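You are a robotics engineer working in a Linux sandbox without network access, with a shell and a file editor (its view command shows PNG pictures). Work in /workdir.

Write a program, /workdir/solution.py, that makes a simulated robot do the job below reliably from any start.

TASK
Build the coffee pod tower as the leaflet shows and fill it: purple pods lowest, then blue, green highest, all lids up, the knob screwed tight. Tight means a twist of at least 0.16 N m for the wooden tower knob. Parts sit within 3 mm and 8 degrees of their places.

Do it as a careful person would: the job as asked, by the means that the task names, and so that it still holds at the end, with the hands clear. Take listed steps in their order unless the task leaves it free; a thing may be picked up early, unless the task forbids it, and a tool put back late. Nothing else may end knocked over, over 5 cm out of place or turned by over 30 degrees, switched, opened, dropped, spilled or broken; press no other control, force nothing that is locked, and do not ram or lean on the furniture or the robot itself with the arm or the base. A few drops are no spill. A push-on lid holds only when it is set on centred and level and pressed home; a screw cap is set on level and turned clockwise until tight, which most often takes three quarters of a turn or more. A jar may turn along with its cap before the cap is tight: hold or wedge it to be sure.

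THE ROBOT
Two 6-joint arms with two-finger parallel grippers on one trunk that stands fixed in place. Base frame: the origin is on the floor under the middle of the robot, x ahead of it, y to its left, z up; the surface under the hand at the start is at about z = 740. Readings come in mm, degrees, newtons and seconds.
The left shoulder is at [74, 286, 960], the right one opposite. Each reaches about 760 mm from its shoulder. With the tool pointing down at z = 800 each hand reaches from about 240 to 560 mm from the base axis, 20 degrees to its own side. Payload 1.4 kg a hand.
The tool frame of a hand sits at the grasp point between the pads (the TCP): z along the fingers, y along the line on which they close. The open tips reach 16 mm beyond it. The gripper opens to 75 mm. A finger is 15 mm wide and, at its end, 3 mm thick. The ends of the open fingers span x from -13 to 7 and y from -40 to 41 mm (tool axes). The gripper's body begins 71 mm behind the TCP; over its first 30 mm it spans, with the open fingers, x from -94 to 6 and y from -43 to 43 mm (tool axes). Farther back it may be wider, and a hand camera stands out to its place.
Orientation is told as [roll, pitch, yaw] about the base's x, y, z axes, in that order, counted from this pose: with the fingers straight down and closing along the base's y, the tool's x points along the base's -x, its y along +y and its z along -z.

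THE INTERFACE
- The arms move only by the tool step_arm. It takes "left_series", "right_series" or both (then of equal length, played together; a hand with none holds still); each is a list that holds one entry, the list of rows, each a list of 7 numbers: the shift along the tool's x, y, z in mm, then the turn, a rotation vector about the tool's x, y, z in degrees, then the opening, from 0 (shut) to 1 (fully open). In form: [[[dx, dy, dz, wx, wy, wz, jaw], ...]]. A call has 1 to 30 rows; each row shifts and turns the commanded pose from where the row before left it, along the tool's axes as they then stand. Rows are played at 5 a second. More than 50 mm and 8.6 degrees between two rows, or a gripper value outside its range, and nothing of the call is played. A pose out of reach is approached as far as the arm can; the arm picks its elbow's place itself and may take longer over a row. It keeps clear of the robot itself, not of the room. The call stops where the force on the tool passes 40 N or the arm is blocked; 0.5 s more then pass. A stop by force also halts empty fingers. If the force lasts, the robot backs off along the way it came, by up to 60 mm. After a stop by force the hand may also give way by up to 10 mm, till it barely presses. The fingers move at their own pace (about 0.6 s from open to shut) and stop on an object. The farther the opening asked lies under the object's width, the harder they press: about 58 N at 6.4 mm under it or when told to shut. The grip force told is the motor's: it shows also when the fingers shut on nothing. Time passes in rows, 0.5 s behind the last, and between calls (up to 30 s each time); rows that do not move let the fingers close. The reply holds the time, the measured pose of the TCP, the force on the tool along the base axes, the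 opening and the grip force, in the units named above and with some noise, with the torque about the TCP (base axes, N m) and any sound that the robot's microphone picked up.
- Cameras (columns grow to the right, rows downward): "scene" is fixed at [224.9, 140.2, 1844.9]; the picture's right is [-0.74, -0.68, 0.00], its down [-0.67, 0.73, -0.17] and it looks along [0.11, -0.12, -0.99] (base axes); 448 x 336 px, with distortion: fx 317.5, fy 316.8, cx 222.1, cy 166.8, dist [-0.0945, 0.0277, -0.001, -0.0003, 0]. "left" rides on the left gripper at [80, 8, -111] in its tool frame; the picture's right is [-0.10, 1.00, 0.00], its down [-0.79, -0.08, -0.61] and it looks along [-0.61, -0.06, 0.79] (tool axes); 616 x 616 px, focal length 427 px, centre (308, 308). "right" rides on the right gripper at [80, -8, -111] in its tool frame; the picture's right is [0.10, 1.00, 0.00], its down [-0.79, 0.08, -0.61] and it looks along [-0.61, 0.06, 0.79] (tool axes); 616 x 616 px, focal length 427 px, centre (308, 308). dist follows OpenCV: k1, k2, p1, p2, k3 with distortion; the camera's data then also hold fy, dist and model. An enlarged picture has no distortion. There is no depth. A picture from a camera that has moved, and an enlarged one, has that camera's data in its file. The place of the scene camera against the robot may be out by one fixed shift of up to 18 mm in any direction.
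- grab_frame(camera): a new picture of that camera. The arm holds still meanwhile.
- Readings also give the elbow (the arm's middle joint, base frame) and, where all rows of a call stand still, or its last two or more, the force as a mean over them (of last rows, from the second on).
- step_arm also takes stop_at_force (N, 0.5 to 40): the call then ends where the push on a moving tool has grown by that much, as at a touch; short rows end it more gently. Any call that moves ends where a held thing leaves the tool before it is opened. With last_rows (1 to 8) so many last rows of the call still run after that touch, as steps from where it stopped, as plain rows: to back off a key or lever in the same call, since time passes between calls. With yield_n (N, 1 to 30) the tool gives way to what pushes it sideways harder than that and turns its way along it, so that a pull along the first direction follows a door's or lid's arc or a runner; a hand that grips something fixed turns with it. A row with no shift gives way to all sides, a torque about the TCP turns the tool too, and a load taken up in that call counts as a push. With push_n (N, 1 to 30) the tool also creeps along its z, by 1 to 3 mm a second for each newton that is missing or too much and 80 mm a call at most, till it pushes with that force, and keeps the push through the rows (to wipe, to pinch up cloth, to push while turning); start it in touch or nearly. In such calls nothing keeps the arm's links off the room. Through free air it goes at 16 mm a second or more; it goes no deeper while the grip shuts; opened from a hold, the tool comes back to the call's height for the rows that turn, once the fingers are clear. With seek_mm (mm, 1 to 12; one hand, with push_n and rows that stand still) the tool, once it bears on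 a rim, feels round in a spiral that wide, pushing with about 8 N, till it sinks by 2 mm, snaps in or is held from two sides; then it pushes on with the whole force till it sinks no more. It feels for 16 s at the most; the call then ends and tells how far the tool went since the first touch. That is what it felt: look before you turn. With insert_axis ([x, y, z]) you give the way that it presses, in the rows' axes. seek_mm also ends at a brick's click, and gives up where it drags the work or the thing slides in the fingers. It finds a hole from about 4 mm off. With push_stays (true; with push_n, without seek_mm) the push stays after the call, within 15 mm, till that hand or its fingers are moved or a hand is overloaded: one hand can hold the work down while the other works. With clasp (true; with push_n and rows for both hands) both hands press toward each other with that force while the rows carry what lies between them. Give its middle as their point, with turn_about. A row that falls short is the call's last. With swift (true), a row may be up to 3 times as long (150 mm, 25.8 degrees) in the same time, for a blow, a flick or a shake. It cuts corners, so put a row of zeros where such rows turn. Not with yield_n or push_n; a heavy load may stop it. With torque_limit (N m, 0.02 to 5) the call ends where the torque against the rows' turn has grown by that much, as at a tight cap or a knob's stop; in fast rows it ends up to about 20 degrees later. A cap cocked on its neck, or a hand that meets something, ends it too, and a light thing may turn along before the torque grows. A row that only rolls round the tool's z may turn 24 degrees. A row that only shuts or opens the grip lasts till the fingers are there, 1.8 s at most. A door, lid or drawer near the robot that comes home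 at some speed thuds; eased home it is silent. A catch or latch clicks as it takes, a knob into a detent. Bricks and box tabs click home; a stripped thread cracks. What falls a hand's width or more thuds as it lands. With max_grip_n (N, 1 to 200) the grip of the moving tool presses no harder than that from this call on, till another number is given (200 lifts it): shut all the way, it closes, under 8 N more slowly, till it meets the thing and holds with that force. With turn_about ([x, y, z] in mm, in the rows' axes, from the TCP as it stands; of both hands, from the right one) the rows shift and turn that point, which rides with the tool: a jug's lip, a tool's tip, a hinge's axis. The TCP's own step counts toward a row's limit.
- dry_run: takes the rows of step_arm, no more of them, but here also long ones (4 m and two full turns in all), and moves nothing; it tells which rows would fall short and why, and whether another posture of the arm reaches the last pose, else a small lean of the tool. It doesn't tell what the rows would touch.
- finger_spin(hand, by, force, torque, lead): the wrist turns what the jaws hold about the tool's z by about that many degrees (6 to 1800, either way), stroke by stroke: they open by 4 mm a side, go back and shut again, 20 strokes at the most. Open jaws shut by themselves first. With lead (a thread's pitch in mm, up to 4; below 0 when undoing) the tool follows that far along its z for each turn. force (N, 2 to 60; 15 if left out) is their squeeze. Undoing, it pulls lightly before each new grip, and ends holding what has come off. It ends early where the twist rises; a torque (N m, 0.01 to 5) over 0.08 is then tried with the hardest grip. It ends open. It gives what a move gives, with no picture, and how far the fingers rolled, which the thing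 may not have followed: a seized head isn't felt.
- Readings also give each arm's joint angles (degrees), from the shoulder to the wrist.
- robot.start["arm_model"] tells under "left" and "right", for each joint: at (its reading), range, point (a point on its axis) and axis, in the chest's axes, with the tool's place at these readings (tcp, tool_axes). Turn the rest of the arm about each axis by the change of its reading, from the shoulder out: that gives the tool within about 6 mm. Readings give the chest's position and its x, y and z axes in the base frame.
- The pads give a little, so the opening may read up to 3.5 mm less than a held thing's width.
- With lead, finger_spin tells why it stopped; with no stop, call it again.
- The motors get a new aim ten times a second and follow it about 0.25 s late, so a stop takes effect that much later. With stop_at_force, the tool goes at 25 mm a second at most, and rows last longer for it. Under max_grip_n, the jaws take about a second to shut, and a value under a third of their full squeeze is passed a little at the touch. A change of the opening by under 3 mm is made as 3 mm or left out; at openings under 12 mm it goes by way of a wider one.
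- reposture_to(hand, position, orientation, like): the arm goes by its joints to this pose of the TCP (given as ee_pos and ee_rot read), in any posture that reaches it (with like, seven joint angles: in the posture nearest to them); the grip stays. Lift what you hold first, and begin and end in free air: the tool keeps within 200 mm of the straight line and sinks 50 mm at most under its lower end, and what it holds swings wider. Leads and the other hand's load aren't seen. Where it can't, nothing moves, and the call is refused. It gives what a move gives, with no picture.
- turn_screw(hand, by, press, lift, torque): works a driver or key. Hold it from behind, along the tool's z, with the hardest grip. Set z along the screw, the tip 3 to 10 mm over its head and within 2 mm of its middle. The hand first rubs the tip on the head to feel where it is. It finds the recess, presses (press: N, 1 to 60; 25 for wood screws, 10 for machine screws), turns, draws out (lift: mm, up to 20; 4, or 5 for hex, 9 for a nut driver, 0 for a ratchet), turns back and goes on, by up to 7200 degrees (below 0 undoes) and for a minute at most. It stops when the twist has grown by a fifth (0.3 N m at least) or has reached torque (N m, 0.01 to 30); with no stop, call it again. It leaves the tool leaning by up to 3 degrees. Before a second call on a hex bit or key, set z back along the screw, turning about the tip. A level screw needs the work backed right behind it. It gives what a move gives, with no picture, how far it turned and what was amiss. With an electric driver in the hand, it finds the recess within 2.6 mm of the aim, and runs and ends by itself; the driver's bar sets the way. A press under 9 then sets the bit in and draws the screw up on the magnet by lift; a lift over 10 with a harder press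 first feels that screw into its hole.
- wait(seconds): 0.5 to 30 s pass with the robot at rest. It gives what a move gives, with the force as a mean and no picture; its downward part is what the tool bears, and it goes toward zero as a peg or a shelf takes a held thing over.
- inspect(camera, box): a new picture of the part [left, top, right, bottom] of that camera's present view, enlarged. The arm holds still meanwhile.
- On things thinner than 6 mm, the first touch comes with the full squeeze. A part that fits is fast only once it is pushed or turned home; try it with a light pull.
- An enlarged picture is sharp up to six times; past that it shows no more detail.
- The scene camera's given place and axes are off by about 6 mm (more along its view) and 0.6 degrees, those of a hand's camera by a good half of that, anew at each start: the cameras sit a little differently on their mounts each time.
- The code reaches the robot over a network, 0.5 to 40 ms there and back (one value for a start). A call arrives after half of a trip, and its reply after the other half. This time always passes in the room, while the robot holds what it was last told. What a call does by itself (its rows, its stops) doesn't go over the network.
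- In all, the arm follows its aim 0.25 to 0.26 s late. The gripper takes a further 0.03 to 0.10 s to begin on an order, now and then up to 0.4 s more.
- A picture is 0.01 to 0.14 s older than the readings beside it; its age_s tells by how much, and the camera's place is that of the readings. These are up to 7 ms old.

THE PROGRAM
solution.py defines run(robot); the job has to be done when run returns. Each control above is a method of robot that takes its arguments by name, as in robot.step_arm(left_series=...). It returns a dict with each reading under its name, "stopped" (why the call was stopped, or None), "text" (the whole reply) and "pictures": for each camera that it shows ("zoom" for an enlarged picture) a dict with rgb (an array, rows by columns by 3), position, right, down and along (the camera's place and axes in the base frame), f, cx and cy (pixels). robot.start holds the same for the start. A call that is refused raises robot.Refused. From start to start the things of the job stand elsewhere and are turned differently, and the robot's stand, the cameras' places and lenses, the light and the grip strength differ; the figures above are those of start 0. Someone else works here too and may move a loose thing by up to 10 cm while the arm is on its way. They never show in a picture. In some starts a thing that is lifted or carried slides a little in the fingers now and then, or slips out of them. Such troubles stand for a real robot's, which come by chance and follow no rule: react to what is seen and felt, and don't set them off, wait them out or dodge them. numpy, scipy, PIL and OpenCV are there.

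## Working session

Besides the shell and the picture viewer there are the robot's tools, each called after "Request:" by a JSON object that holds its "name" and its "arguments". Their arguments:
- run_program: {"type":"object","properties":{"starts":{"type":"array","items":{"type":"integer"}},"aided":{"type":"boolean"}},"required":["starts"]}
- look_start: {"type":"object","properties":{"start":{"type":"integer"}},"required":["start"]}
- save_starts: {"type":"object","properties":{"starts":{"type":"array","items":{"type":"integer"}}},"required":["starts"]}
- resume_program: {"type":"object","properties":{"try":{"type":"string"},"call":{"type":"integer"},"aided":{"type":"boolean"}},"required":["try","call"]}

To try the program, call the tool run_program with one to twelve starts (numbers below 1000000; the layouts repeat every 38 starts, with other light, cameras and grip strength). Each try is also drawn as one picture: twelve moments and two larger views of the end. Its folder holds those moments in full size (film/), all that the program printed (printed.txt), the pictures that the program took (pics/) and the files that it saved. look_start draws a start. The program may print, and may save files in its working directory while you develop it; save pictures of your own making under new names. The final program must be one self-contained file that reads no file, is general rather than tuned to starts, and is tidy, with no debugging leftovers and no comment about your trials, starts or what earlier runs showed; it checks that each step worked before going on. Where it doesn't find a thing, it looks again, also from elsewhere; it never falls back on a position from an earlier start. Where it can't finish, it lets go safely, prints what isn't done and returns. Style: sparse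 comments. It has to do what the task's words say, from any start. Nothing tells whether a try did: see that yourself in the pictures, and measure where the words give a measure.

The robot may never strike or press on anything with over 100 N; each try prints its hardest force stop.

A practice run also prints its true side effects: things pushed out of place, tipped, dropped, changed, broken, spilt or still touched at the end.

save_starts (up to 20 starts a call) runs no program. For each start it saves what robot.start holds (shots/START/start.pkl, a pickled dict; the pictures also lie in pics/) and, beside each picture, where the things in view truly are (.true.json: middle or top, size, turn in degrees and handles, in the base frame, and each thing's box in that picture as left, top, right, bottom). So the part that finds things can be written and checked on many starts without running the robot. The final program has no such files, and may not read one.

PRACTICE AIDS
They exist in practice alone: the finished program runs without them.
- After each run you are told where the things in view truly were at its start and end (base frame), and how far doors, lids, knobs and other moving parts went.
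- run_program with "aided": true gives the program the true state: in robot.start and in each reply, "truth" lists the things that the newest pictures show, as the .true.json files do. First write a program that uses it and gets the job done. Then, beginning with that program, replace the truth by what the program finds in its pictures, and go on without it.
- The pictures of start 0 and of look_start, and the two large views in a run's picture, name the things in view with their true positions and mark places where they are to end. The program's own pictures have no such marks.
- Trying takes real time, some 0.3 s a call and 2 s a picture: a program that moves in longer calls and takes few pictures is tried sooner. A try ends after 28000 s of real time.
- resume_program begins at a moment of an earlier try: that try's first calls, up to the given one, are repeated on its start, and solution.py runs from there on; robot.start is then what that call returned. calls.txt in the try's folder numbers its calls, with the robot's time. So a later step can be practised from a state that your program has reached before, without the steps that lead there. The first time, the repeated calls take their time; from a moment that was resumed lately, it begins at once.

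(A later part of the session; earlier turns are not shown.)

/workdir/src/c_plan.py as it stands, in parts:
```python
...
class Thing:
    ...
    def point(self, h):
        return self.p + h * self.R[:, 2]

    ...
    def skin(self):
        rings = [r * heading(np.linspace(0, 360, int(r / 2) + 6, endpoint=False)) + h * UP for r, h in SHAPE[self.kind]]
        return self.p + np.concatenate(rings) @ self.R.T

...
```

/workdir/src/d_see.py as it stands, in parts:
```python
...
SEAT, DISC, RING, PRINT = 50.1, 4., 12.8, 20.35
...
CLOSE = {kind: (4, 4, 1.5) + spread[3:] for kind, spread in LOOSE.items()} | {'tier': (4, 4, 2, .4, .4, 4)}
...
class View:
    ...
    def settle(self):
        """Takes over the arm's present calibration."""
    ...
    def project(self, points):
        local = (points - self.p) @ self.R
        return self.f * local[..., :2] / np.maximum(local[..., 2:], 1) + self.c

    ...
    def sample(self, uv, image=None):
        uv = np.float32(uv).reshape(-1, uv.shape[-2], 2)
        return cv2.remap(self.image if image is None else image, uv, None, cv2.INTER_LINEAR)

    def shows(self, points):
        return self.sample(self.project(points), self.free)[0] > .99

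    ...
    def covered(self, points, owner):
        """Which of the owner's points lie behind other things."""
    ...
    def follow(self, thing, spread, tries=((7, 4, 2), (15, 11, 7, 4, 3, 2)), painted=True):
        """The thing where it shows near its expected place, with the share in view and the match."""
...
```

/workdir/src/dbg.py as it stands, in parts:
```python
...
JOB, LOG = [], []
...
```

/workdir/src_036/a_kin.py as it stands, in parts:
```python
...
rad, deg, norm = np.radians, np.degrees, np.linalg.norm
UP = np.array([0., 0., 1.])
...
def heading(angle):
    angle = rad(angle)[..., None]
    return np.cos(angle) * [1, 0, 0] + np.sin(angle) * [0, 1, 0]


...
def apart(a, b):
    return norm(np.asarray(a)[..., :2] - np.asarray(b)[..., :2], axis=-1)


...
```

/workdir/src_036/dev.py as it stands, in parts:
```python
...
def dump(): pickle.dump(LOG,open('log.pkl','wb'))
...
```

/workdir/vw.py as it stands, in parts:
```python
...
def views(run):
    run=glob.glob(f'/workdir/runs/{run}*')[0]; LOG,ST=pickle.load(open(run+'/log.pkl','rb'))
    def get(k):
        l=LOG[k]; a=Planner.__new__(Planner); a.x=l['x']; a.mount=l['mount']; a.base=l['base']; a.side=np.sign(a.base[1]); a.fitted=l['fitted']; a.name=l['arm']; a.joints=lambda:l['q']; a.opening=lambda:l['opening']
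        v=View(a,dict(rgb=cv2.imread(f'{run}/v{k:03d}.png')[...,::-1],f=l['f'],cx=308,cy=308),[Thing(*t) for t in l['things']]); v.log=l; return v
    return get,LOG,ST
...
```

View /workdir/view/m.png

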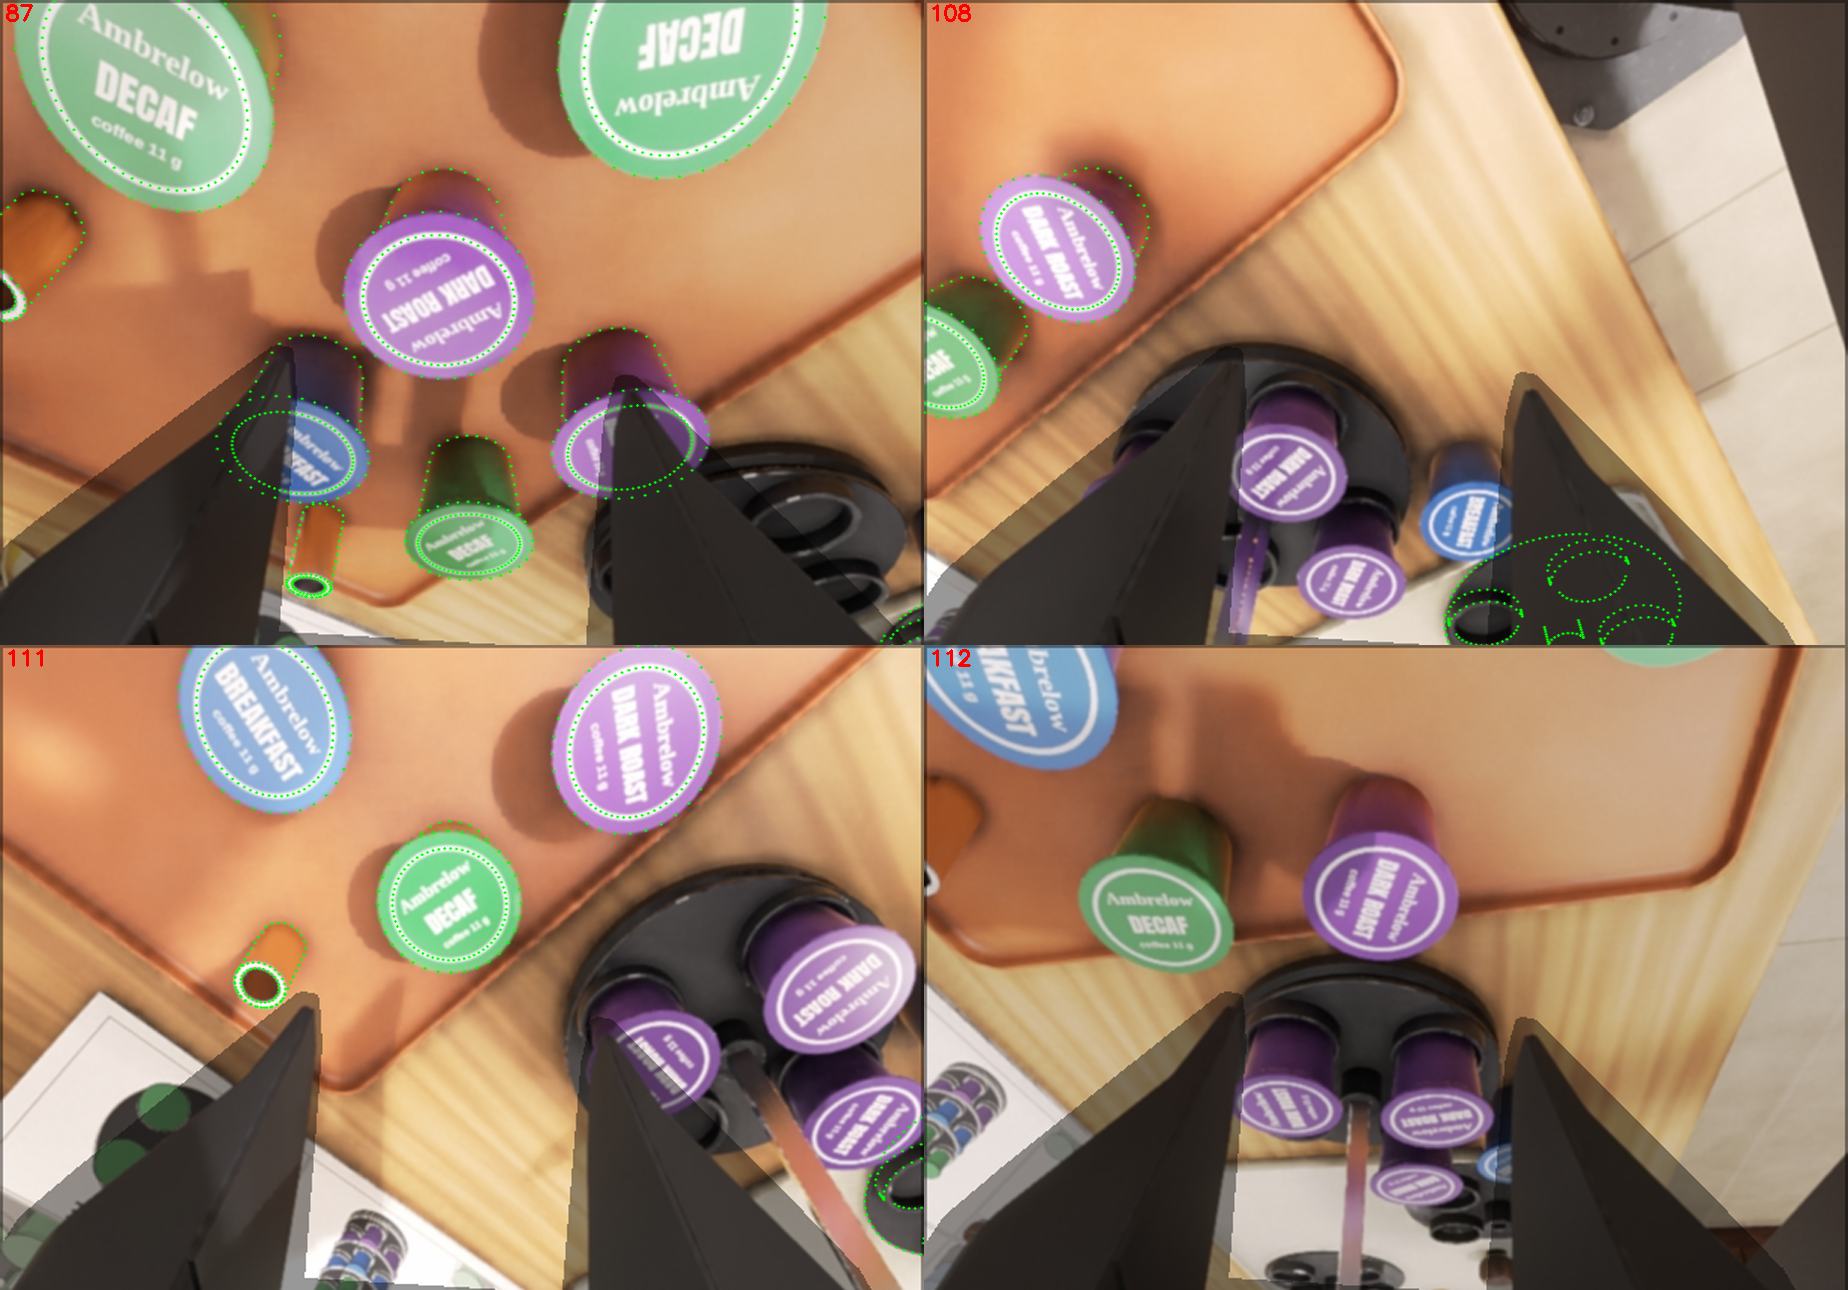

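```bash
cd /workdir && OMP_NUM_THREADS=1 python vw.py 038_start42 1 2 30 31; cat > t14.py <<'EOF'
from vw import *
rows=[]
for d in sorted(glob.glob('runs/03[3-8]*')):
    run=d.split('/')[1]; get,LOG,ST=views(run)
    if not ST or ST[0]['step']: continue
    pods=[Thing(*t) for t in ST[0]['loose'] if t[0]=='pod']
    if run=='038_start42': [t for t in pods if apart(t.p,[379,-94])<9][0].colour='purple'
    n0=[k for k,l in enumerate(LOG) if l['n']<=ST[0]['n']]
    for k in n0:
        v=get(k); v.arm.x=[LOG[j] for j in n0 if LOG[j]['arm']==v.arm.name][-1]['x']; v.arm.fitted=True; v.settle(); v.things=pods
        for t in pods:
            if not v.shows(t.skin()).any() or apart(t.p,v.p)>1.8*(v.p[2]-790): continue
            f,seen,s=v.follow(t,CLOSE['pod'],[(7,4,2)],False)
            if seen>.45 and s>.62:
                def col(radii):
                    P=f.p+np.concatenate([r*heading(np.arange(0,360,7.5))+45*UP for r in radii])@f.R.T
                    return v.sample(v.project(P))[0][v.shows(P)&~v.covered(P,f)]
                lid,ring,inner=col((17,18,23)),col((PRINT,)),col((3,6,9,12))
                if min(len(lid),len(ring),len(inner))>5:
                    rows.append((run,k,v.arm.name,t.colour,tuple(t.p[:2].round()),norm(f.point(45)-v.p),(v.p[2]-790)/norm(f.point(45)-v.p),np.median(lid,0),np.median(ring,0),np.percentile(inner,90,0),np.median(v.image[:300].reshape(-1,3),0)))
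pickle.dump(rows,open('cols.pkl','wb')); print(len(rows))
EOF
OMP_NUM_THREADS=1 python t14.py
```

```text
4001
```

View /workdir/view/m.png

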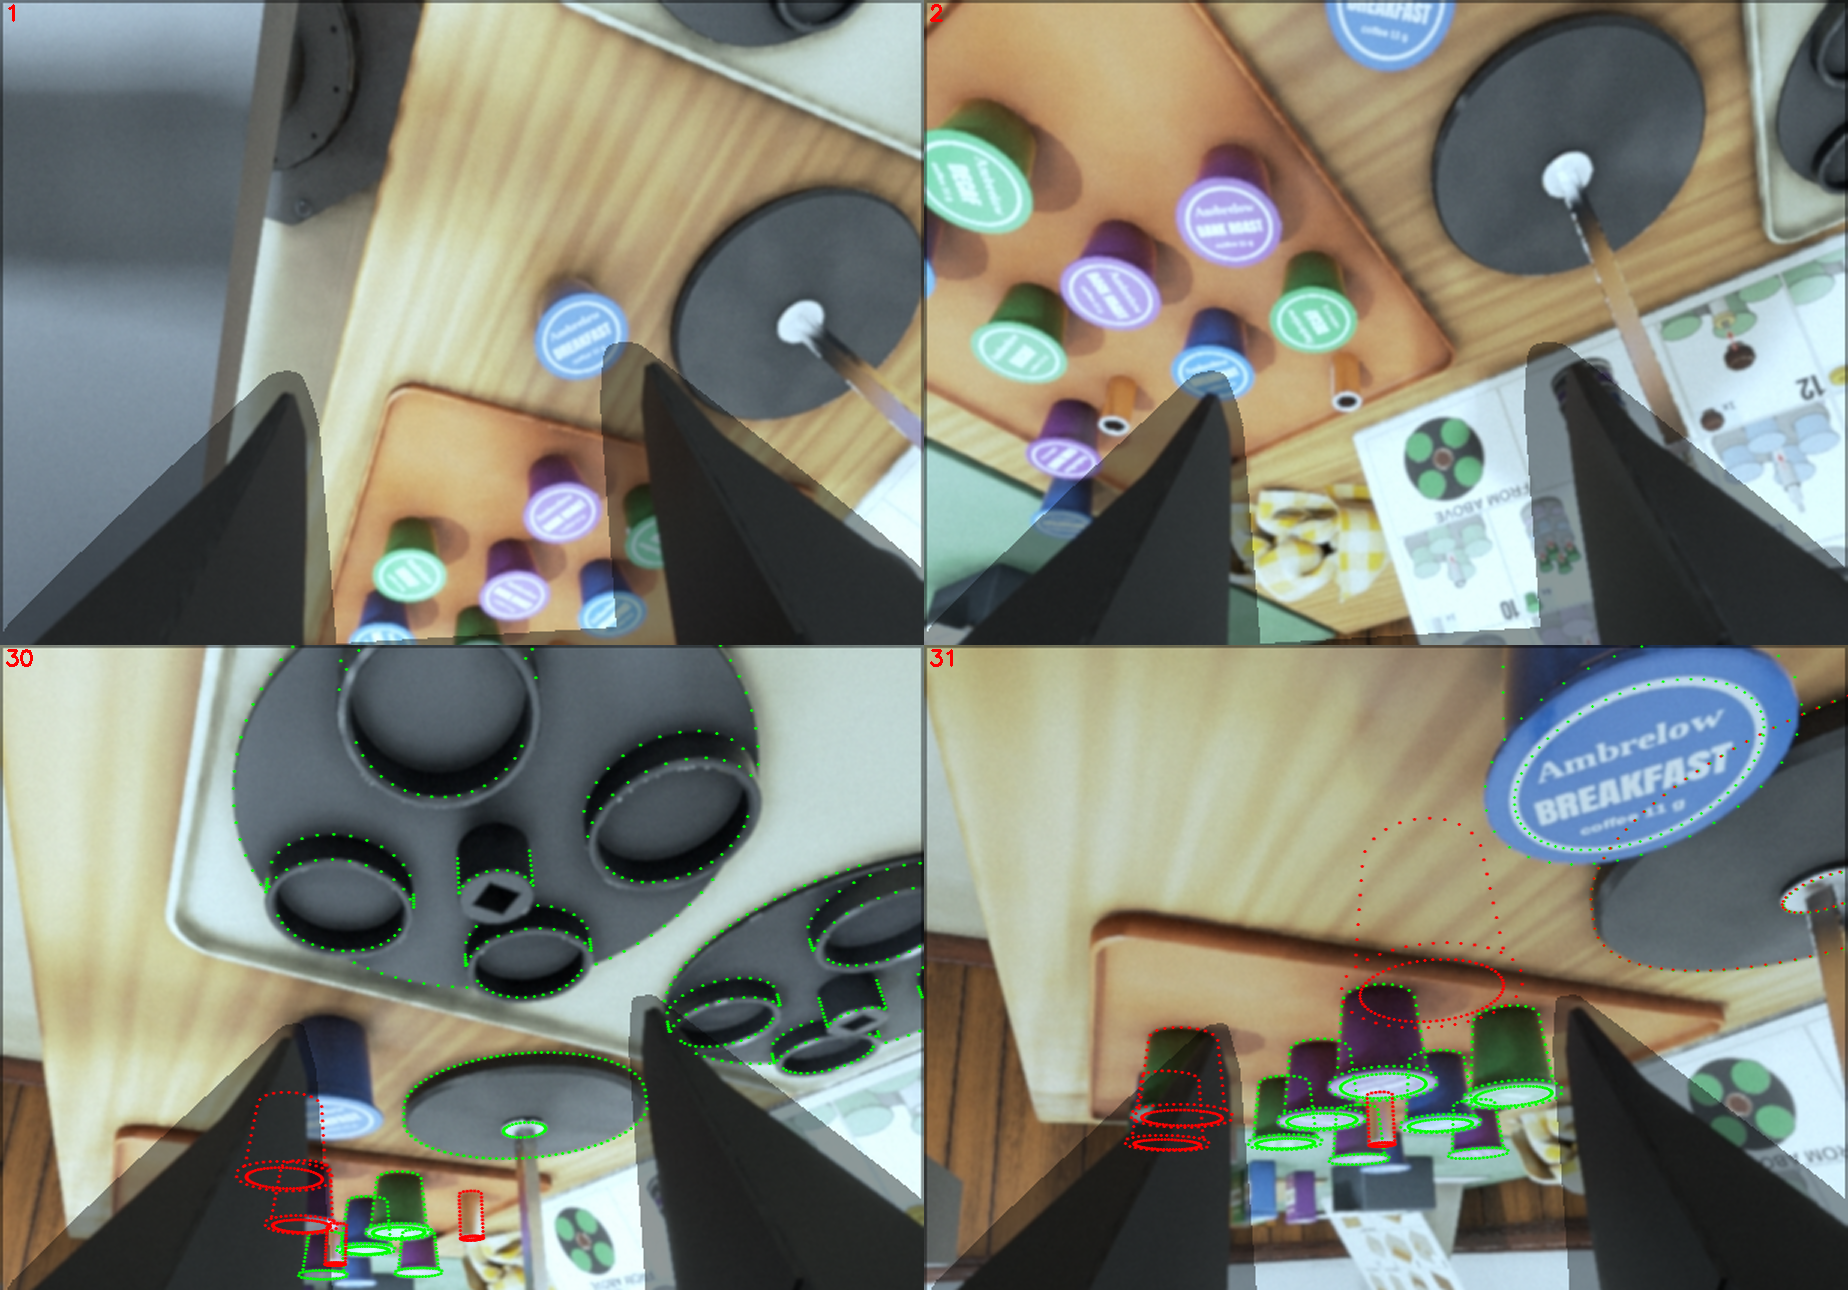

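```bash
cd /workdir && wc -l src/*.py && cat src/d_see.py
```

```text
    99 src/a_kin.py
   175 src/b_arm.py
   261 src/c_plan.py
     1 src/cal.py
   423 src/d_see.py
   115 src/dbg.py
    37 src/dev.py
    24 src/e1.py
    24 src/e10.py
    25 src/e11.py
    11 src/e12.py
    24 src/e2.py
    51 src/e3.py
    51 src/e3b.py
    24 src/e4.py
    14 src/e5.py
    37 src/e6.py
    33 src/e7.py
    34 src/e8.py
    45 src/e9.py
   221 src/e_map.py
   909 src/f_job.py
     4 src/state.py
  2642 total


AREA = np.array([[130., -580.], [790., 840.]])
HUES = {'purple': 277., 'blue': 211., 'green': 138.}
RISE, FALL, EDGE, RIDGE = range(4)
SEAT, DISC, RING, PRINT = 50.1, 4., 12.8, 20.35
TIP, POST = TABLE + 222, 9.9
ROUND, ASIDE = heading(np.arange(0, 360, 5)), np.arange(-26, 26.1, .2)
# Radius and height of the circle by which each kind is spotted.
MARK = {'pod': (PRINT, 45), 'sleeve': (8.75, 40), 'washer': (13, 5), 'knob': (16.5, 21), 'disc': (74, 4), 'ring': (21.3, RING)}
# Circles on which a kind's colour is read, and its range of hue, saturation and value.
PAINT = {
    'pod': ((17, 18, 23), 45, (100, .07, .3), (310, 1, 1)),
    'sleeve': ((8.75,), 40, (0, 0, .45), (360, .42, 1)),
    'washer': ((7, 9, 11), 8, (32, .2, .25), (66, 1, 1)),
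    'knob': ((4, 8, 12), 30, (4, .17, .12), (34, .8, .72)),
    'tier': ((28, 40, 52, 64), DISC, (0, 0, 0), (360, .3, .62)),
    'foot': ((28, 40, 52, 64), 9, (0, 0, 0), (360, .3, .62)),
}
# How far a fit may shift (mm) and turn (degrees) a thing that stands on the table.
LOOSE = {
    'pod': (3, 3, .5, 1, 1, .01), 'sleeve': (3, 3, .15, .3, .3, .01), 'washer': (3, 3, .15, .7, .7, .01),
    'knob': (3, 3, .15, 3, 3, .01), 'tier': (3, 3, .5, .1, .1, 5), 'foot': (3, 3, .3, .05, .05, .01),
}
CLOSE = {kind: (4, 4, 1.5) + spread[3:] for kind, spread in LOOSE.items()} | {'tier': (4, 4, 2, .4, .4, 4)}
# The same for a thing that lies anyhow: when it's first seen, and later on.
TUMBLED, LEANING = (5, 5, 4, 10, 10, 10), (3, 3, 1, 3, 3, 4)


def grid(step, z):
    return np.stack(np.meshgrid(*(np.arange(a, b, step) for a, b in AREA.T), z), -1).reshape(-1, 3)


def seats(tier, h=0.):
    return tier.p + (SEAT * heading(np.arange(45, 360, 90)) + h * UP) @ tier.R.T


def lathe(profile):
    return np.concatenate([r * ROUND + h * UP for r, h in profile])


def contour(thing, eye):
    """Points, tangents, outward directions and sorts of the edges that show from eye, in the thing's frame."""
    eye = (eye - thing.p) @ thing.R
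    parts = []

    def circle(middle, r, count, sort, side=0):
        out = heading(np.arange(count) * 360 / count)
        facing = out @ (eye - middle) / max(eye[2] - middle[2], apart(eye, middle))
        keep = (eye[2] > middle[2] + .15 * apart(eye, middle)) & ((facing > .25) if side > 0 else (facing < -.12) if side else np.ones(count, bool))
        parts.append((middle + r * out[keep], np.cross(UP, out[keep]), out[keep], np.full(keep.sum(), sort)))

    def flanks(middle, r, heights):
        if apart(eye, middle) > max(eye[2], 2 * r):
            out = np.repeat(heading(bearing(eye - middle) + deg(np.arccos(r / apart(eye, middle))) * np.array([1, -1])), len(heights), 0)
            parts.append((middle + r * out + np.tile(heights, 2)[:, None] * UP, 0 * out + UP, out, np.full(len(out), RISE)))

    def flatten(points):
        rays = (points - eye) @ np.linalg.svd((thing.height / 2 * UP - eye)[None])[2].T
        return np.float32(rays[:, 1:] / np.abs(rays[:, :1]))

    def outline(profile, count, sort, beside=None):
        skin = lathe(profile)
        flat = flatten(skin)
        hull = cv2.convexHull(flat, returnPoints=False)[:, 0]
        hull = np.append(hull, hull[0])
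        run = np.append(0, np.cumsum(norm(np.diff(flat[hull], axis=0), axis=1)))
        t = np.arange(count) * run[-1] / count
        points, ahead, behind = (np.stack([np.interp((t + d) % run[-1], run, c) for c in skin[hull].T], 1) for d in np.array([0, .2, -.2]) * t[1])
        along, out = (v / norm(v, axis=1, keepdims=True) for v in (ahead - behind, points - skin.mean(0)))
        keep = np.ones(count, bool)
        if beside:
            other = cv2.convexHull(flatten(lathe(beside)))
            keep = np.array([cv2.pointPolygonTest(other, uv, False) < 0 for uv in flatten(points).tolist()])
        parts.append((points[keep], along[keep], out[keep], np.full(keep.sum(), sort)))

    top = thing.height * UP
    if thing.kind == 'pod':
        circle(top, PRINT, 64, RIDGE)
        body, flange = [(17.2, 0), (18, 1.2), (22.1, 43)], [(25.5, 43.2), (25.5, 45)]
        outline(body, 40, EDGE, flange)
        outline(flange, 32, EDGE, body if eye[2] < 60 else None)
    elif thing.kind == 'sleeve' and thing.fallen():
        outline(SHAPE['sleeve'], 48, EDGE)
        circle(top, 7.5, 16, EDGE)
    elif thing.kind == 'sleeve':
        circle(top, 7.5, 28, RISE)
        circle(top, 10, 28, FALL)
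        outline(SHAPE['sleeve'], 36, EDGE)
    elif thing.kind == 'washer':
        outline([(12.1, 0), (13, .9), (13, 7.1), (12.1, 8)], 48, EDGE)
        circle(top, 5, 12, EDGE)
    elif thing.kind == 'knob':
        outline(SHAPE['knob'][1:], 56, EDGE)
        outline(SHAPE['knob'][:2], 32, EDGE, SHAPE['knob'][1:])
        circle(top, SHAPE['knob'][-1][0], 40, EDGE, 1)
    elif thing.kind == 'foot':
        outline([(74, 0), (74, 9)], 90, RISE)
        circle(15 * UP, 13, 32, FALL)
    else:
        outline([(73.4, 0), (74, .6), (74, DISC - .6), (73.4, DISC)], 90, RISE)
        rings = SEAT * heading(np.arange(45, 360, 90))
        for seat in rings:
            circle(seat + RING * UP, 20, 36, RISE, -1)
            circle(seat + 13.2 * UP, 22.9, 30, FALL, 1)
            circle(seat + 3.8 * UP, 22.9, 30, RISE, 1)
            flanks(seat, 22.9, np.linspace(5.5, 10.5, 5))
        circle(21.5 * UP, 11.05, 24, FALL, 1)
        flanks(0 * UP, 10.8, np.linspace(6, 19, 8))
        parts = [np.concatenate(part) for part in zip(*parts)]
        points, free = parts[0], True
        sight = eye - points
        for middle, r, h in [(seat, 22.9, 13.6) for seat in rings] + [(0 * UP, 11, 22.4)]:
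            t = ((middle - points)[:, :2] * sight[:, :2]).sum(1) / apart(eye, points) ** 2
            t = np.clip(t, 0, np.maximum(h - points[:, 2], 0) / sight[:, 2])
            free &= (apart(points + t[:, None] * sight, middle) > r + 1.2) | (apart(points, middle) < r + .1)
        return [part[free] for part in parts]
    return [np.concatenate(part) for part in zip(*parts)]


def votes(feature, valid, radius, blur, level, ridge=False):
    """How well each pixel is the middle of a circle that is higher inside, or of a bright ring."""
    feature = cv2.GaussianBlur(feature, (0, 0), blur)
    valid = cv2.erode(np.uint8(valid), np.ones((int(3 * blur) * 2 + 1,) * 2, np.uint8)).astype(np.float32)
    gy, gx = np.gradient(feature * blur / level)
    if ridge:
        (gxy, gxx), gyy = np.gradient(gx * blur), np.gradient(gy * blur, axis=0)
    pad, (rows, columns) = int(radius) + 1, feature.shape
    score, count = np.zeros((2, rows + 2 * pad, columns + 2 * pad), np.float32)
    for c, s, _ in np.float32(heading(np.arange(0, 180, 15))):
        if ridge:
            main = gxx * -(c * c) - gxy * (2 * c * s) - gyy * (s * s)
            cross = gxx + gyy + main
        else:
            main, cross = gx * -c - gy * s, gy * c - gx * s
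        vote = valid * main / np.sqrt(1 + main * main + 4 * cross * cross)
        for side in (1, -1):
            x, y = (pad - side * int(round(radius * t)) for t in (c, s))
            score[y:y + rows, x:x + columns] += vote if ridge or side > 0 else -vote
            count[y:y + rows, x:x + columns] += valid
    return (score / np.maximum(count, 16))[pad:-pad, pad:-pad]


class View:
    dazzled = False

    def __init__(self, arm, picture, things=()):
        self.arm, self.q, self.opening, self.things = arm, arm.joints(), arm.opening(), list(things)
        self.image = cv2.GaussianBlur(picture['rgb'].astype(np.float32), (0, 0), .7)
        self.f, self.c = picture['f'], np.array([picture['cx'], picture['cy']]) - .5
        self.settle()

    def settle(self):
        """Takes over the arm's present calibration."""
        self.p, self.R = self.arm.eye(self.q)
        p, R = self.arm.tool(self.q)
        fingers = hand_points(self.opening, self.arm.side)[0]
        plate = block((-60, 8), (-200, 200), (-66, -60), step=400)
        self.free = np.ones(self.image.shape[:2], np.float32)
        self.free[:2] = self.free[:, :2] = self.free[:, -2:] = 0
        for part in (fingers[fingers[:, 1] > 0], fingers[fingers[:, 1] < 0], plate):
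            self.hide(p + part @ R.T, 3 if self.arm.fitted else 10)
        self.free[int(self.project(p + R @ [8, 0, -60])[1]):] = 0

    def hide(self, points, margin=3):
        if ((points - self.p) @ self.R[:, 2]).min() > 5:
            hull = cv2.convexHull(np.int32(self.project(points)))
            cv2.fillConvexPoly(self.free, hull, 0)
            cv2.polylines(self.free, [hull], True, 0, 2 * margin)

    def project(self, points):
        local = (points - self.p) @ self.R
        return self.f * local[..., :2] / np.maximum(local[..., 2:], 1) + self.c

    def ray(self, uv):
        """Unit direction in the camera's axes."""
        ray = np.append((uv - self.c) / self.f, 1)
        return ray / norm(ray)

    def sample(self, uv, image=None):
        uv = np.float32(uv).reshape(-1, uv.shape[-2], 2)
        return cv2.remap(self.image if image is None else image, uv, None, cv2.INTER_LINEAR)

    def shows(self, points):
        return self.sample(self.project(points), self.free)[0] > .99

    def flat(self, low, high, step):
        """The picture laid onto the level rectangle from low to high, and where that is good."""
        K = np.array([[self.f, 0, self.c[0]], [0, self.f, self.c[1]], [0, 0, 1]])
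        H = K @ self.R.T @ np.array([[step, 0, 0], [0, step, 0], low - self.p]).T
        size = tuple(int(n) for n in (high - low)[:2] / step)
        image, free = (cv2.warpPerspective(layer, H, size, flags=cv2.INTER_LINEAR | cv2.WARP_INVERSE_MAP) for layer in (self.image, self.free))
        x, y = np.ogrid[:size[0], :size[1]]
        ahead = H[2, 0] * x + H[2, 1] * y + H[2, 2] > 0
        near = np.hypot(low[0] + step * x - self.p[0], low[1] + step * y - self.p[1]) < 1.9 * (self.p[2] - low[2])
        return image, (free > .99) & (ahead & near).T

    def spot(self, kind, base=TABLE + 2, near=None, within=120., least=.42):
        """Places at which the round mark of an upright thing of this kind seems to show, the best first."""
        radius, height = MARK[kind]
        step = 2.5 if kind == 'disc' else 1.4 if radius > 12 else 1.
        points = grid(20, base + height)
        points = points[self.shows(points) & (apart(points, self.p) < 1.8 * (self.p[2] - base - height))]
        if near is not None:
            points = points[apart(points, near) < within + radius + 15]
        if not len(points):
            return []
        low, high = points.min(0) - [30, 30, 0], points.max(0) + 30
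        image, valid = self.flat(low, high, step)
        red, green, blue = np.moveaxis(np.log(image + 10), -1, 0)
        if kind in ('pod', 'sleeve', 'ring'):
            score = votes(np.minimum(np.minimum(red, green), blue), valid, radius / step, 1.2, .012, True)
        elif kind == 'washer':
            score = votes(green - blue, valid, radius / step, 1.5, .05)
        else:
            score = votes(-red - green, valid, radius / step, 1.6, .09)
        size = int(radius / step) | 1
        rows, columns = np.nonzero((score > least) & (score == cv2.dilate(score, np.ones((size, size), np.uint8))))
        found = [(score[i, j], at(low + [step * j, step * i, 0], base)) for i, j in zip(rows, columns)]
        return [p for _, p in sorted(found, key=lambda f: -f[0]) if near is None or apart(p, near) < within][:30]

    def covered(self, points, owner):
        """Which of the owner's points lie behind other things."""
        hidden = np.zeros(len(points), bool)
        for thing in self.things:
            if thing.same(owner) or apart(thing.p, owner.p) > thing.radius + owner.radius + apart(owner.p, self.p):
                continue
            radii, heights = np.transpose(SHAPE[thing.kind])
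            h = np.arange(1, thing.height + .1, 3.5)
            local, eye = (points - thing.p) @ thing.R, (self.p - thing.p) @ thing.R
            t = (h - local[:, 2:]) / (eye[2] - local[:, 2:])
            off = np.hypot(*(local[:, k:k + 1] + t * (eye[k] - local[:, k:k + 1]) for k in (0, 1)))
            hidden |= ((t > .01) & (t < 1) & (off < np.interp(h, heights, radii) + 1)).any(1)
        return hidden

    def edges(self, thing, reach):
        """The thing's contour points, and for each the nearest strong edge across it."""
        local, along, out, sort = contour(thing, self.p)
        sort = np.maximum(sort, EDGE * self.dazzled)
        points = thing.p + local @ thing.R.T
        uv = self.project(points)
        normal = (self.project(points + .1 * along @ thing.R.T) - uv)[:, ::-1] * [1, -1]
        normal /= norm(normal, axis=1, keepdims=True) + 1e-9
        normal *= np.sign(((self.project(points + .1 * out @ thing.R.T) - uv) * normal).sum(1, keepdims=True))
        t = np.arange(-reach - 2.5, reach + 2.51, .5)
        lines = uv[:, None] + t[:, None] * normal[:, None]
        colours, free = self.sample(lines), self.sample(lines, self.free) > .99
        shown = free[:, len(t) // 2 - 4:len(t) // 2 + 5].all(1) & ~self.covered(points, thing)
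        slope, white = colours[:, 7:-3] - colours[:, 3:-7], colours.min(2)
        ridge = 2 * white[:, 5:-5] - white[:, :-10] - white[:, 10:]
        reply = np.choose(sort[:, None], [slope.mean(2), -slope.mean(2), norm(slope, axis=2) / 1.7, ridge]) * free[:, 5:-5]
        t, each = t[5:-5], np.arange(len(uv))
        peaks = np.where((reply[:, 1:-1] >= reply[:, :-2]) & (reply[:, 1:-1] > reply[:, 2:]), reply[:, 1:-1], 0)
        k = (peaks * np.exp(-(t[1:-1] / reach) ** 2)).argmax(1) + 1
        a, b, c = (reply[each, k + d] for d in (-1, 0, 1))
        offset = t[k] + np.clip(.25 * (a - c) / np.minimum(a - 2 * b + c, -1e-6), -.5, .5)
        return points, uv + offset[:, None] * normal, normal, shown, shown & (peaks[each, k - 1] > 4.5), offset, sort

    def pull(self, points, found, normal):
        """How far the points miss the edges found for them, and how that changes as they move."""
        seen = (points - self.p) @ self.R
        slopes = self.f * np.c_[normal / seen[:, 2:], -(normal * seen[:, :2]).sum(1) / seen[:, 2] ** 2] @ self.R.T
        return ((self.project(points) - found) * normal).sum(1), slopes

    def fit(self, things, spread, reaches=(5, 3, 2), others=()):
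        """The things moved as one onto their edges; spread tells how far they may shift (mm) and turn (degrees)."""
        pivot, moved = things[-1].middle() if things[-1].fallen() else things[-1].point(things[-1].height), np.zeros(6)
        weights = np.diag(1 / np.square(np.array(spread, float)))

        def placed():
            R = spin(moved[3:])
            return [thing.moved(pivot + moved[:3] + R @ (thing.p - pivot), R @ thing.R) for thing in things]

        for reach in reaches:
            seen = []
            for view in (self, *others):
                points, found, normal, _, good, _, sort = (np.concatenate(part) for part in zip(*(view.edges(thing, reach) for thing in placed())))
                if good.sum() >= 8:
                    seen.append((view, (points[good] - pivot - moved[:3]) @ spin(moved[3:]), found[good], normal[good], np.where(sort[good] == EDGE, 1., 2.5)))
            for _ in range(4 * bool(seen)):
                A, b = weights, weights @ moved
                for view, local, found, normal, trust in seen:
                    arms = local @ spin(moved[3:]).T
                    miss, pull = view.pull(pivot + moved[:3] + arms, found, normal)
                    slopes = np.c_[pull, rad(np.cross(arms, pull))]
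                    weight = trust / (1 + (miss / (reach / 4)) ** 2)
                    A, b = A + slopes.T @ (slopes * weight[:, None]), b + slopes.T @ (weight * miss)
                moved -= np.linalg.solve(A, b)
        return placed()

    def hue(self, thing):
        """The thing's hue in the picture, or None if its colour doesn't suit its kind."""
        radii, height, low, high = PAINT[thing.kind]
        points = thing.p + np.concatenate([r * heading(np.arange(0, 360, 15)) + height * UP for r in radii]) @ thing.R.T
        if thing.fallen():
            points = thing.middle() + thing.radius * (.4 * UP + .25 * ROUND) + np.linspace(-.2, .2, len(ROUND))[:, None] * thing.height * thing.R[:, 2]
        colours = self.sample(self.project(points))[0][self.shows(points) & ~self.covered(points, thing)]
        if len(colours) > 5:
            hsv = cv2.cvtColor(np.median(colours, 0)[None, None] / 255, cv2.COLOR_RGB2HSV)[0, 0]
            if (hsv >= low).all() and (hsv <= high).all():
                return hsv[0]

    def colour(self, thing):
        hue = self.hue(thing)
        if thing.kind == 'pod' and hue is not None:
            return min(HUES, key=lambda name: abs(HUES[name] - hue))

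    def match(self, thing, painted=True):
        """The share of the thing's contour that is in view, and how well that part agrees with the picture."""
        _, _, _, shown, good, offset, sort = self.edges(thing, 3)
        hit = good & (np.abs(offset) < .9)
        share = np.mean([hit[sort == k].sum() / max(shown[sort == k].sum(), 8) for k in np.unique(sort)])
        sight = self.p - thing.point(thing.height)
        return shown.mean(), share * (not painted or sight[2] < .42 * norm(sight) or self.hue(thing) is not None)

    def follow(self, thing, spread, tries=((7, 4, 2), (15, 11, 7, 4, 3, 2)), painted=True):
        """The thing where it shows near its expected place, with the share in view and the match."""
        results = [(thing, 0., 0.)]
        for reaches in tries:
            if results[-1][2] < .7 and self.shows(thing.skin()).any():
                fitted, = self.fit([thing], spread, reaches)
                results.append((fitted, *self.match(fitted, painted)))
        return max(results[::-1], key=lambda result: result[2])

    def squint(self, thing, spread):
        """As follow, where glare or mirroring hide a thing's colour and shades; its edges then have to match the better."""
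        self.dazzled = True
        fitted, seen, share = self.follow(thing, spread, painted=False)
        self.dazzled = False
        return fitted, seen, share - .16

    def post(self, foot, low):
        """The level direction across the line of sight, and how well the post shows at each step aside from its place."""
        across = np.cross(UP, foot.p - self.p) / apart(foot.p, self.p)
        heights = np.arange(max(low + 6, TIP - 110), TIP - 33)
        uv = self.project(at(foot.p, 0) + ASIDE[:, None] * across + heights[:, None, None] * UP)
        strip, free = self.sample(uv), self.sample(uv, self.free) > .99
        free = free[:, 3:] & free[:, :-3]
        edges = (np.sqrt(norm(strip[:, 3:] - strip[:, :-3], axis=2)) * free).sum(0) / np.maximum(free.sum(0), 12)
        sides = np.abs(across @ foot.R)
        halves = 4.35 * sides.sum() + .6 * sides.max() + np.arange(-.3, .31, .1)
        pairs = np.array([[np.interp(ASIDE + s * half, ASIDE[:-3] + .3, edges, 0, 0) for s in (-1, 1)] for half in halves])
        plain = np.median(edges[free.any(0)]) if free.any() else 1.
        return across, (pairs.min(1) + .3 * pairs.max(1)).max(0) / 1.3 / plain

    def outlines(self, model, ground, angles, count):
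        """The model at the points and angles at which its outline and colour best suit the picture, with scores."""
        gy, gx = np.gradient(cv2.GaussianBlur(np.log(self.image + 10), (0, 0), 1.), axis=(0, 1))
        grain = np.dstack([(gx * gx - gy * gy).sum(2), (2 * gx * gy).sum(2)])
        grain *= self.free[..., None] / (norm(grain, axis=2, keepdims=True) + .002)
        for thing in self.things:
            for uv in np.int32(self.project(thing.p + contour(thing, self.p)[0] @ thing.R.T)).tolist():
                cv2.circle(grain, uv, 3, (0, 0), -1)
        grain = cv2.GaussianBlur(grain, (0, 0), 2.5)
        hsv = cv2.cvtColor(self.image / 255, cv2.COLOR_RGB2HSV)
        paint = self.free * (cv2.inRange(hsv, *PAINT[model.kind][2:]) > 0)
        if model.colour:
            paint *= np.abs(hsv[..., 0] - HUES[model.colour]) < 38
        ground = ground[apart(ground, self.p) < np.minimum(1.3 * (self.p[2] - ground[:, 2]), 350)]
        if len(ground):
            ground = ground[self.sample(self.project(ground + model.radius * UP), cv2.blur(paint, (15, 15)))[0] > .3]
        cells = np.unique(ground // [90, 90, 30], axis=0, return_inverse=True)[1].ravel()
        poses = [model.laid(0 * UP, turn(2, rad(yaw)) @ turn(1, rad(lean))) for yaw, lean in angles]
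        scores = np.zeros((len(ground), len(poses)))
        for cell in np.unique(cells):
            places = ground[cells == cell]
            middle = places.mean(0)
            for k, thing in enumerate(poses):
                points, along = (part @ thing.R.T for part in contour(thing, self.p - middle)[:2])
                points = points + thing.p
                uv = self.project(middle + points)
                angle = 2 * bearing(self.project(middle + points + .1 * along) - uv)
                hits = -(self.sample(self.project(places[:, None] + points), grain) * heading(angle)[:, :2]).sum(2)
                quarters = [hits[:, part].mean(1) for part in np.array_split(np.argsort(bearing(uv - uv.mean(0))), 4)]
                scores[cells == cell, k] = (hits.mean(1) + np.min(quarters, 0)) / 2
        found, axes = [], np.array([thing.R[:, 2] for thing in poses])
        while len(found) < count and scores.max(initial=0) > .1:
            i, k = np.unravel_index(scores.argmax(), scores.shape)
            found.append((poses[k].moved(poses[k].p + ground[i]), scores[i, k]))
            scores[np.ix_(apart(ground, ground[i]) < 9, axes @ axes[k] > .3)] = 0
        return found

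    def guesses(self, kind, base, near, within):
        found = []
        if kind in ('knob', 'washer'):
            ground = grid(4, base)
            ground = ground if near is None else ground[apart(ground, near) < within]
            found = [thing for thing, _ in self.outlines(Thing(kind, 0 * UP), ground, [(0, 0)], 4)]
        if kind not in ('tier', 'foot'):
            return found + [Thing(kind, p) for p in self.spot(kind, base, near, within)]
        for p in self.spot('disc', base, near, within):
            if self.hue(Thing(kind, p)) is not None:
                rings = [ring for ring in self.spot('ring', base, p, 58, .5) if apart(ring, p) > 42]
                if kind == 'tier' and len(rings) > 1:
                    yaw = bearing(heading(4 * bearing(np.array(rings[:4]) - p)).sum(0)) / 4 - 45
                    found.append(Thing(kind, p, turn(2, rad(yaw))))
                elif kind == 'foot' and len(rings) < 2:
                    found.append(Thing(kind, p))
        return found

    def find(self, kind, base=TABLE + 2, near=None, within=120.):
        """The upright things of this kind that clearly show."""
        spread = LOOSE[kind] if self.arm.fitted else (6, 6, 12, 4, 4, 5)
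        found = []
        for guess in self.guesses(kind, base, near, within):
            if self.hue(guess) is not None:
                thing, = self.fit([guess], spread)
                seen, share = self.match(thing)
                if seen > .45 and share > .66 and all(apart(thing.p, other.p) > thing.radius for other in found):
                    thing.colour = self.colour(thing)
                    found.append(thing)
        return found

    def tumbled(self, model, ground):
        """Guesses, with their scores, at a thing like the model that lies anyhow over one of the ground's points."""
        if model.kind in ('tier', 'foot'):
            guesses = [guess for rise in (2, 12, 25) for guess in self.guesses(model.kind, TABLE + rise, None, 0)]
            return [(guess, .6) for guess in guesses if apart(ground, guess.p).min() < 5 and not any(map(guess.same, self.things))]
        guesses = []
        for guess, score in self.outlines(model, ground, [(0, 0), (0, 180)] + [(yaw, lean) for lean in (45, 85) for yaw in range(0, 360, 15)], 24):
            thing, _, share = self.follow(guess, TUMBLED, [(9, 6, 4, 3, 2)])
            guesses.append((thing, score + share / 2 * (self.colour(thing) == model.colour)))
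        return sorted(guesses, key=lambda guess: -guess[1])
```

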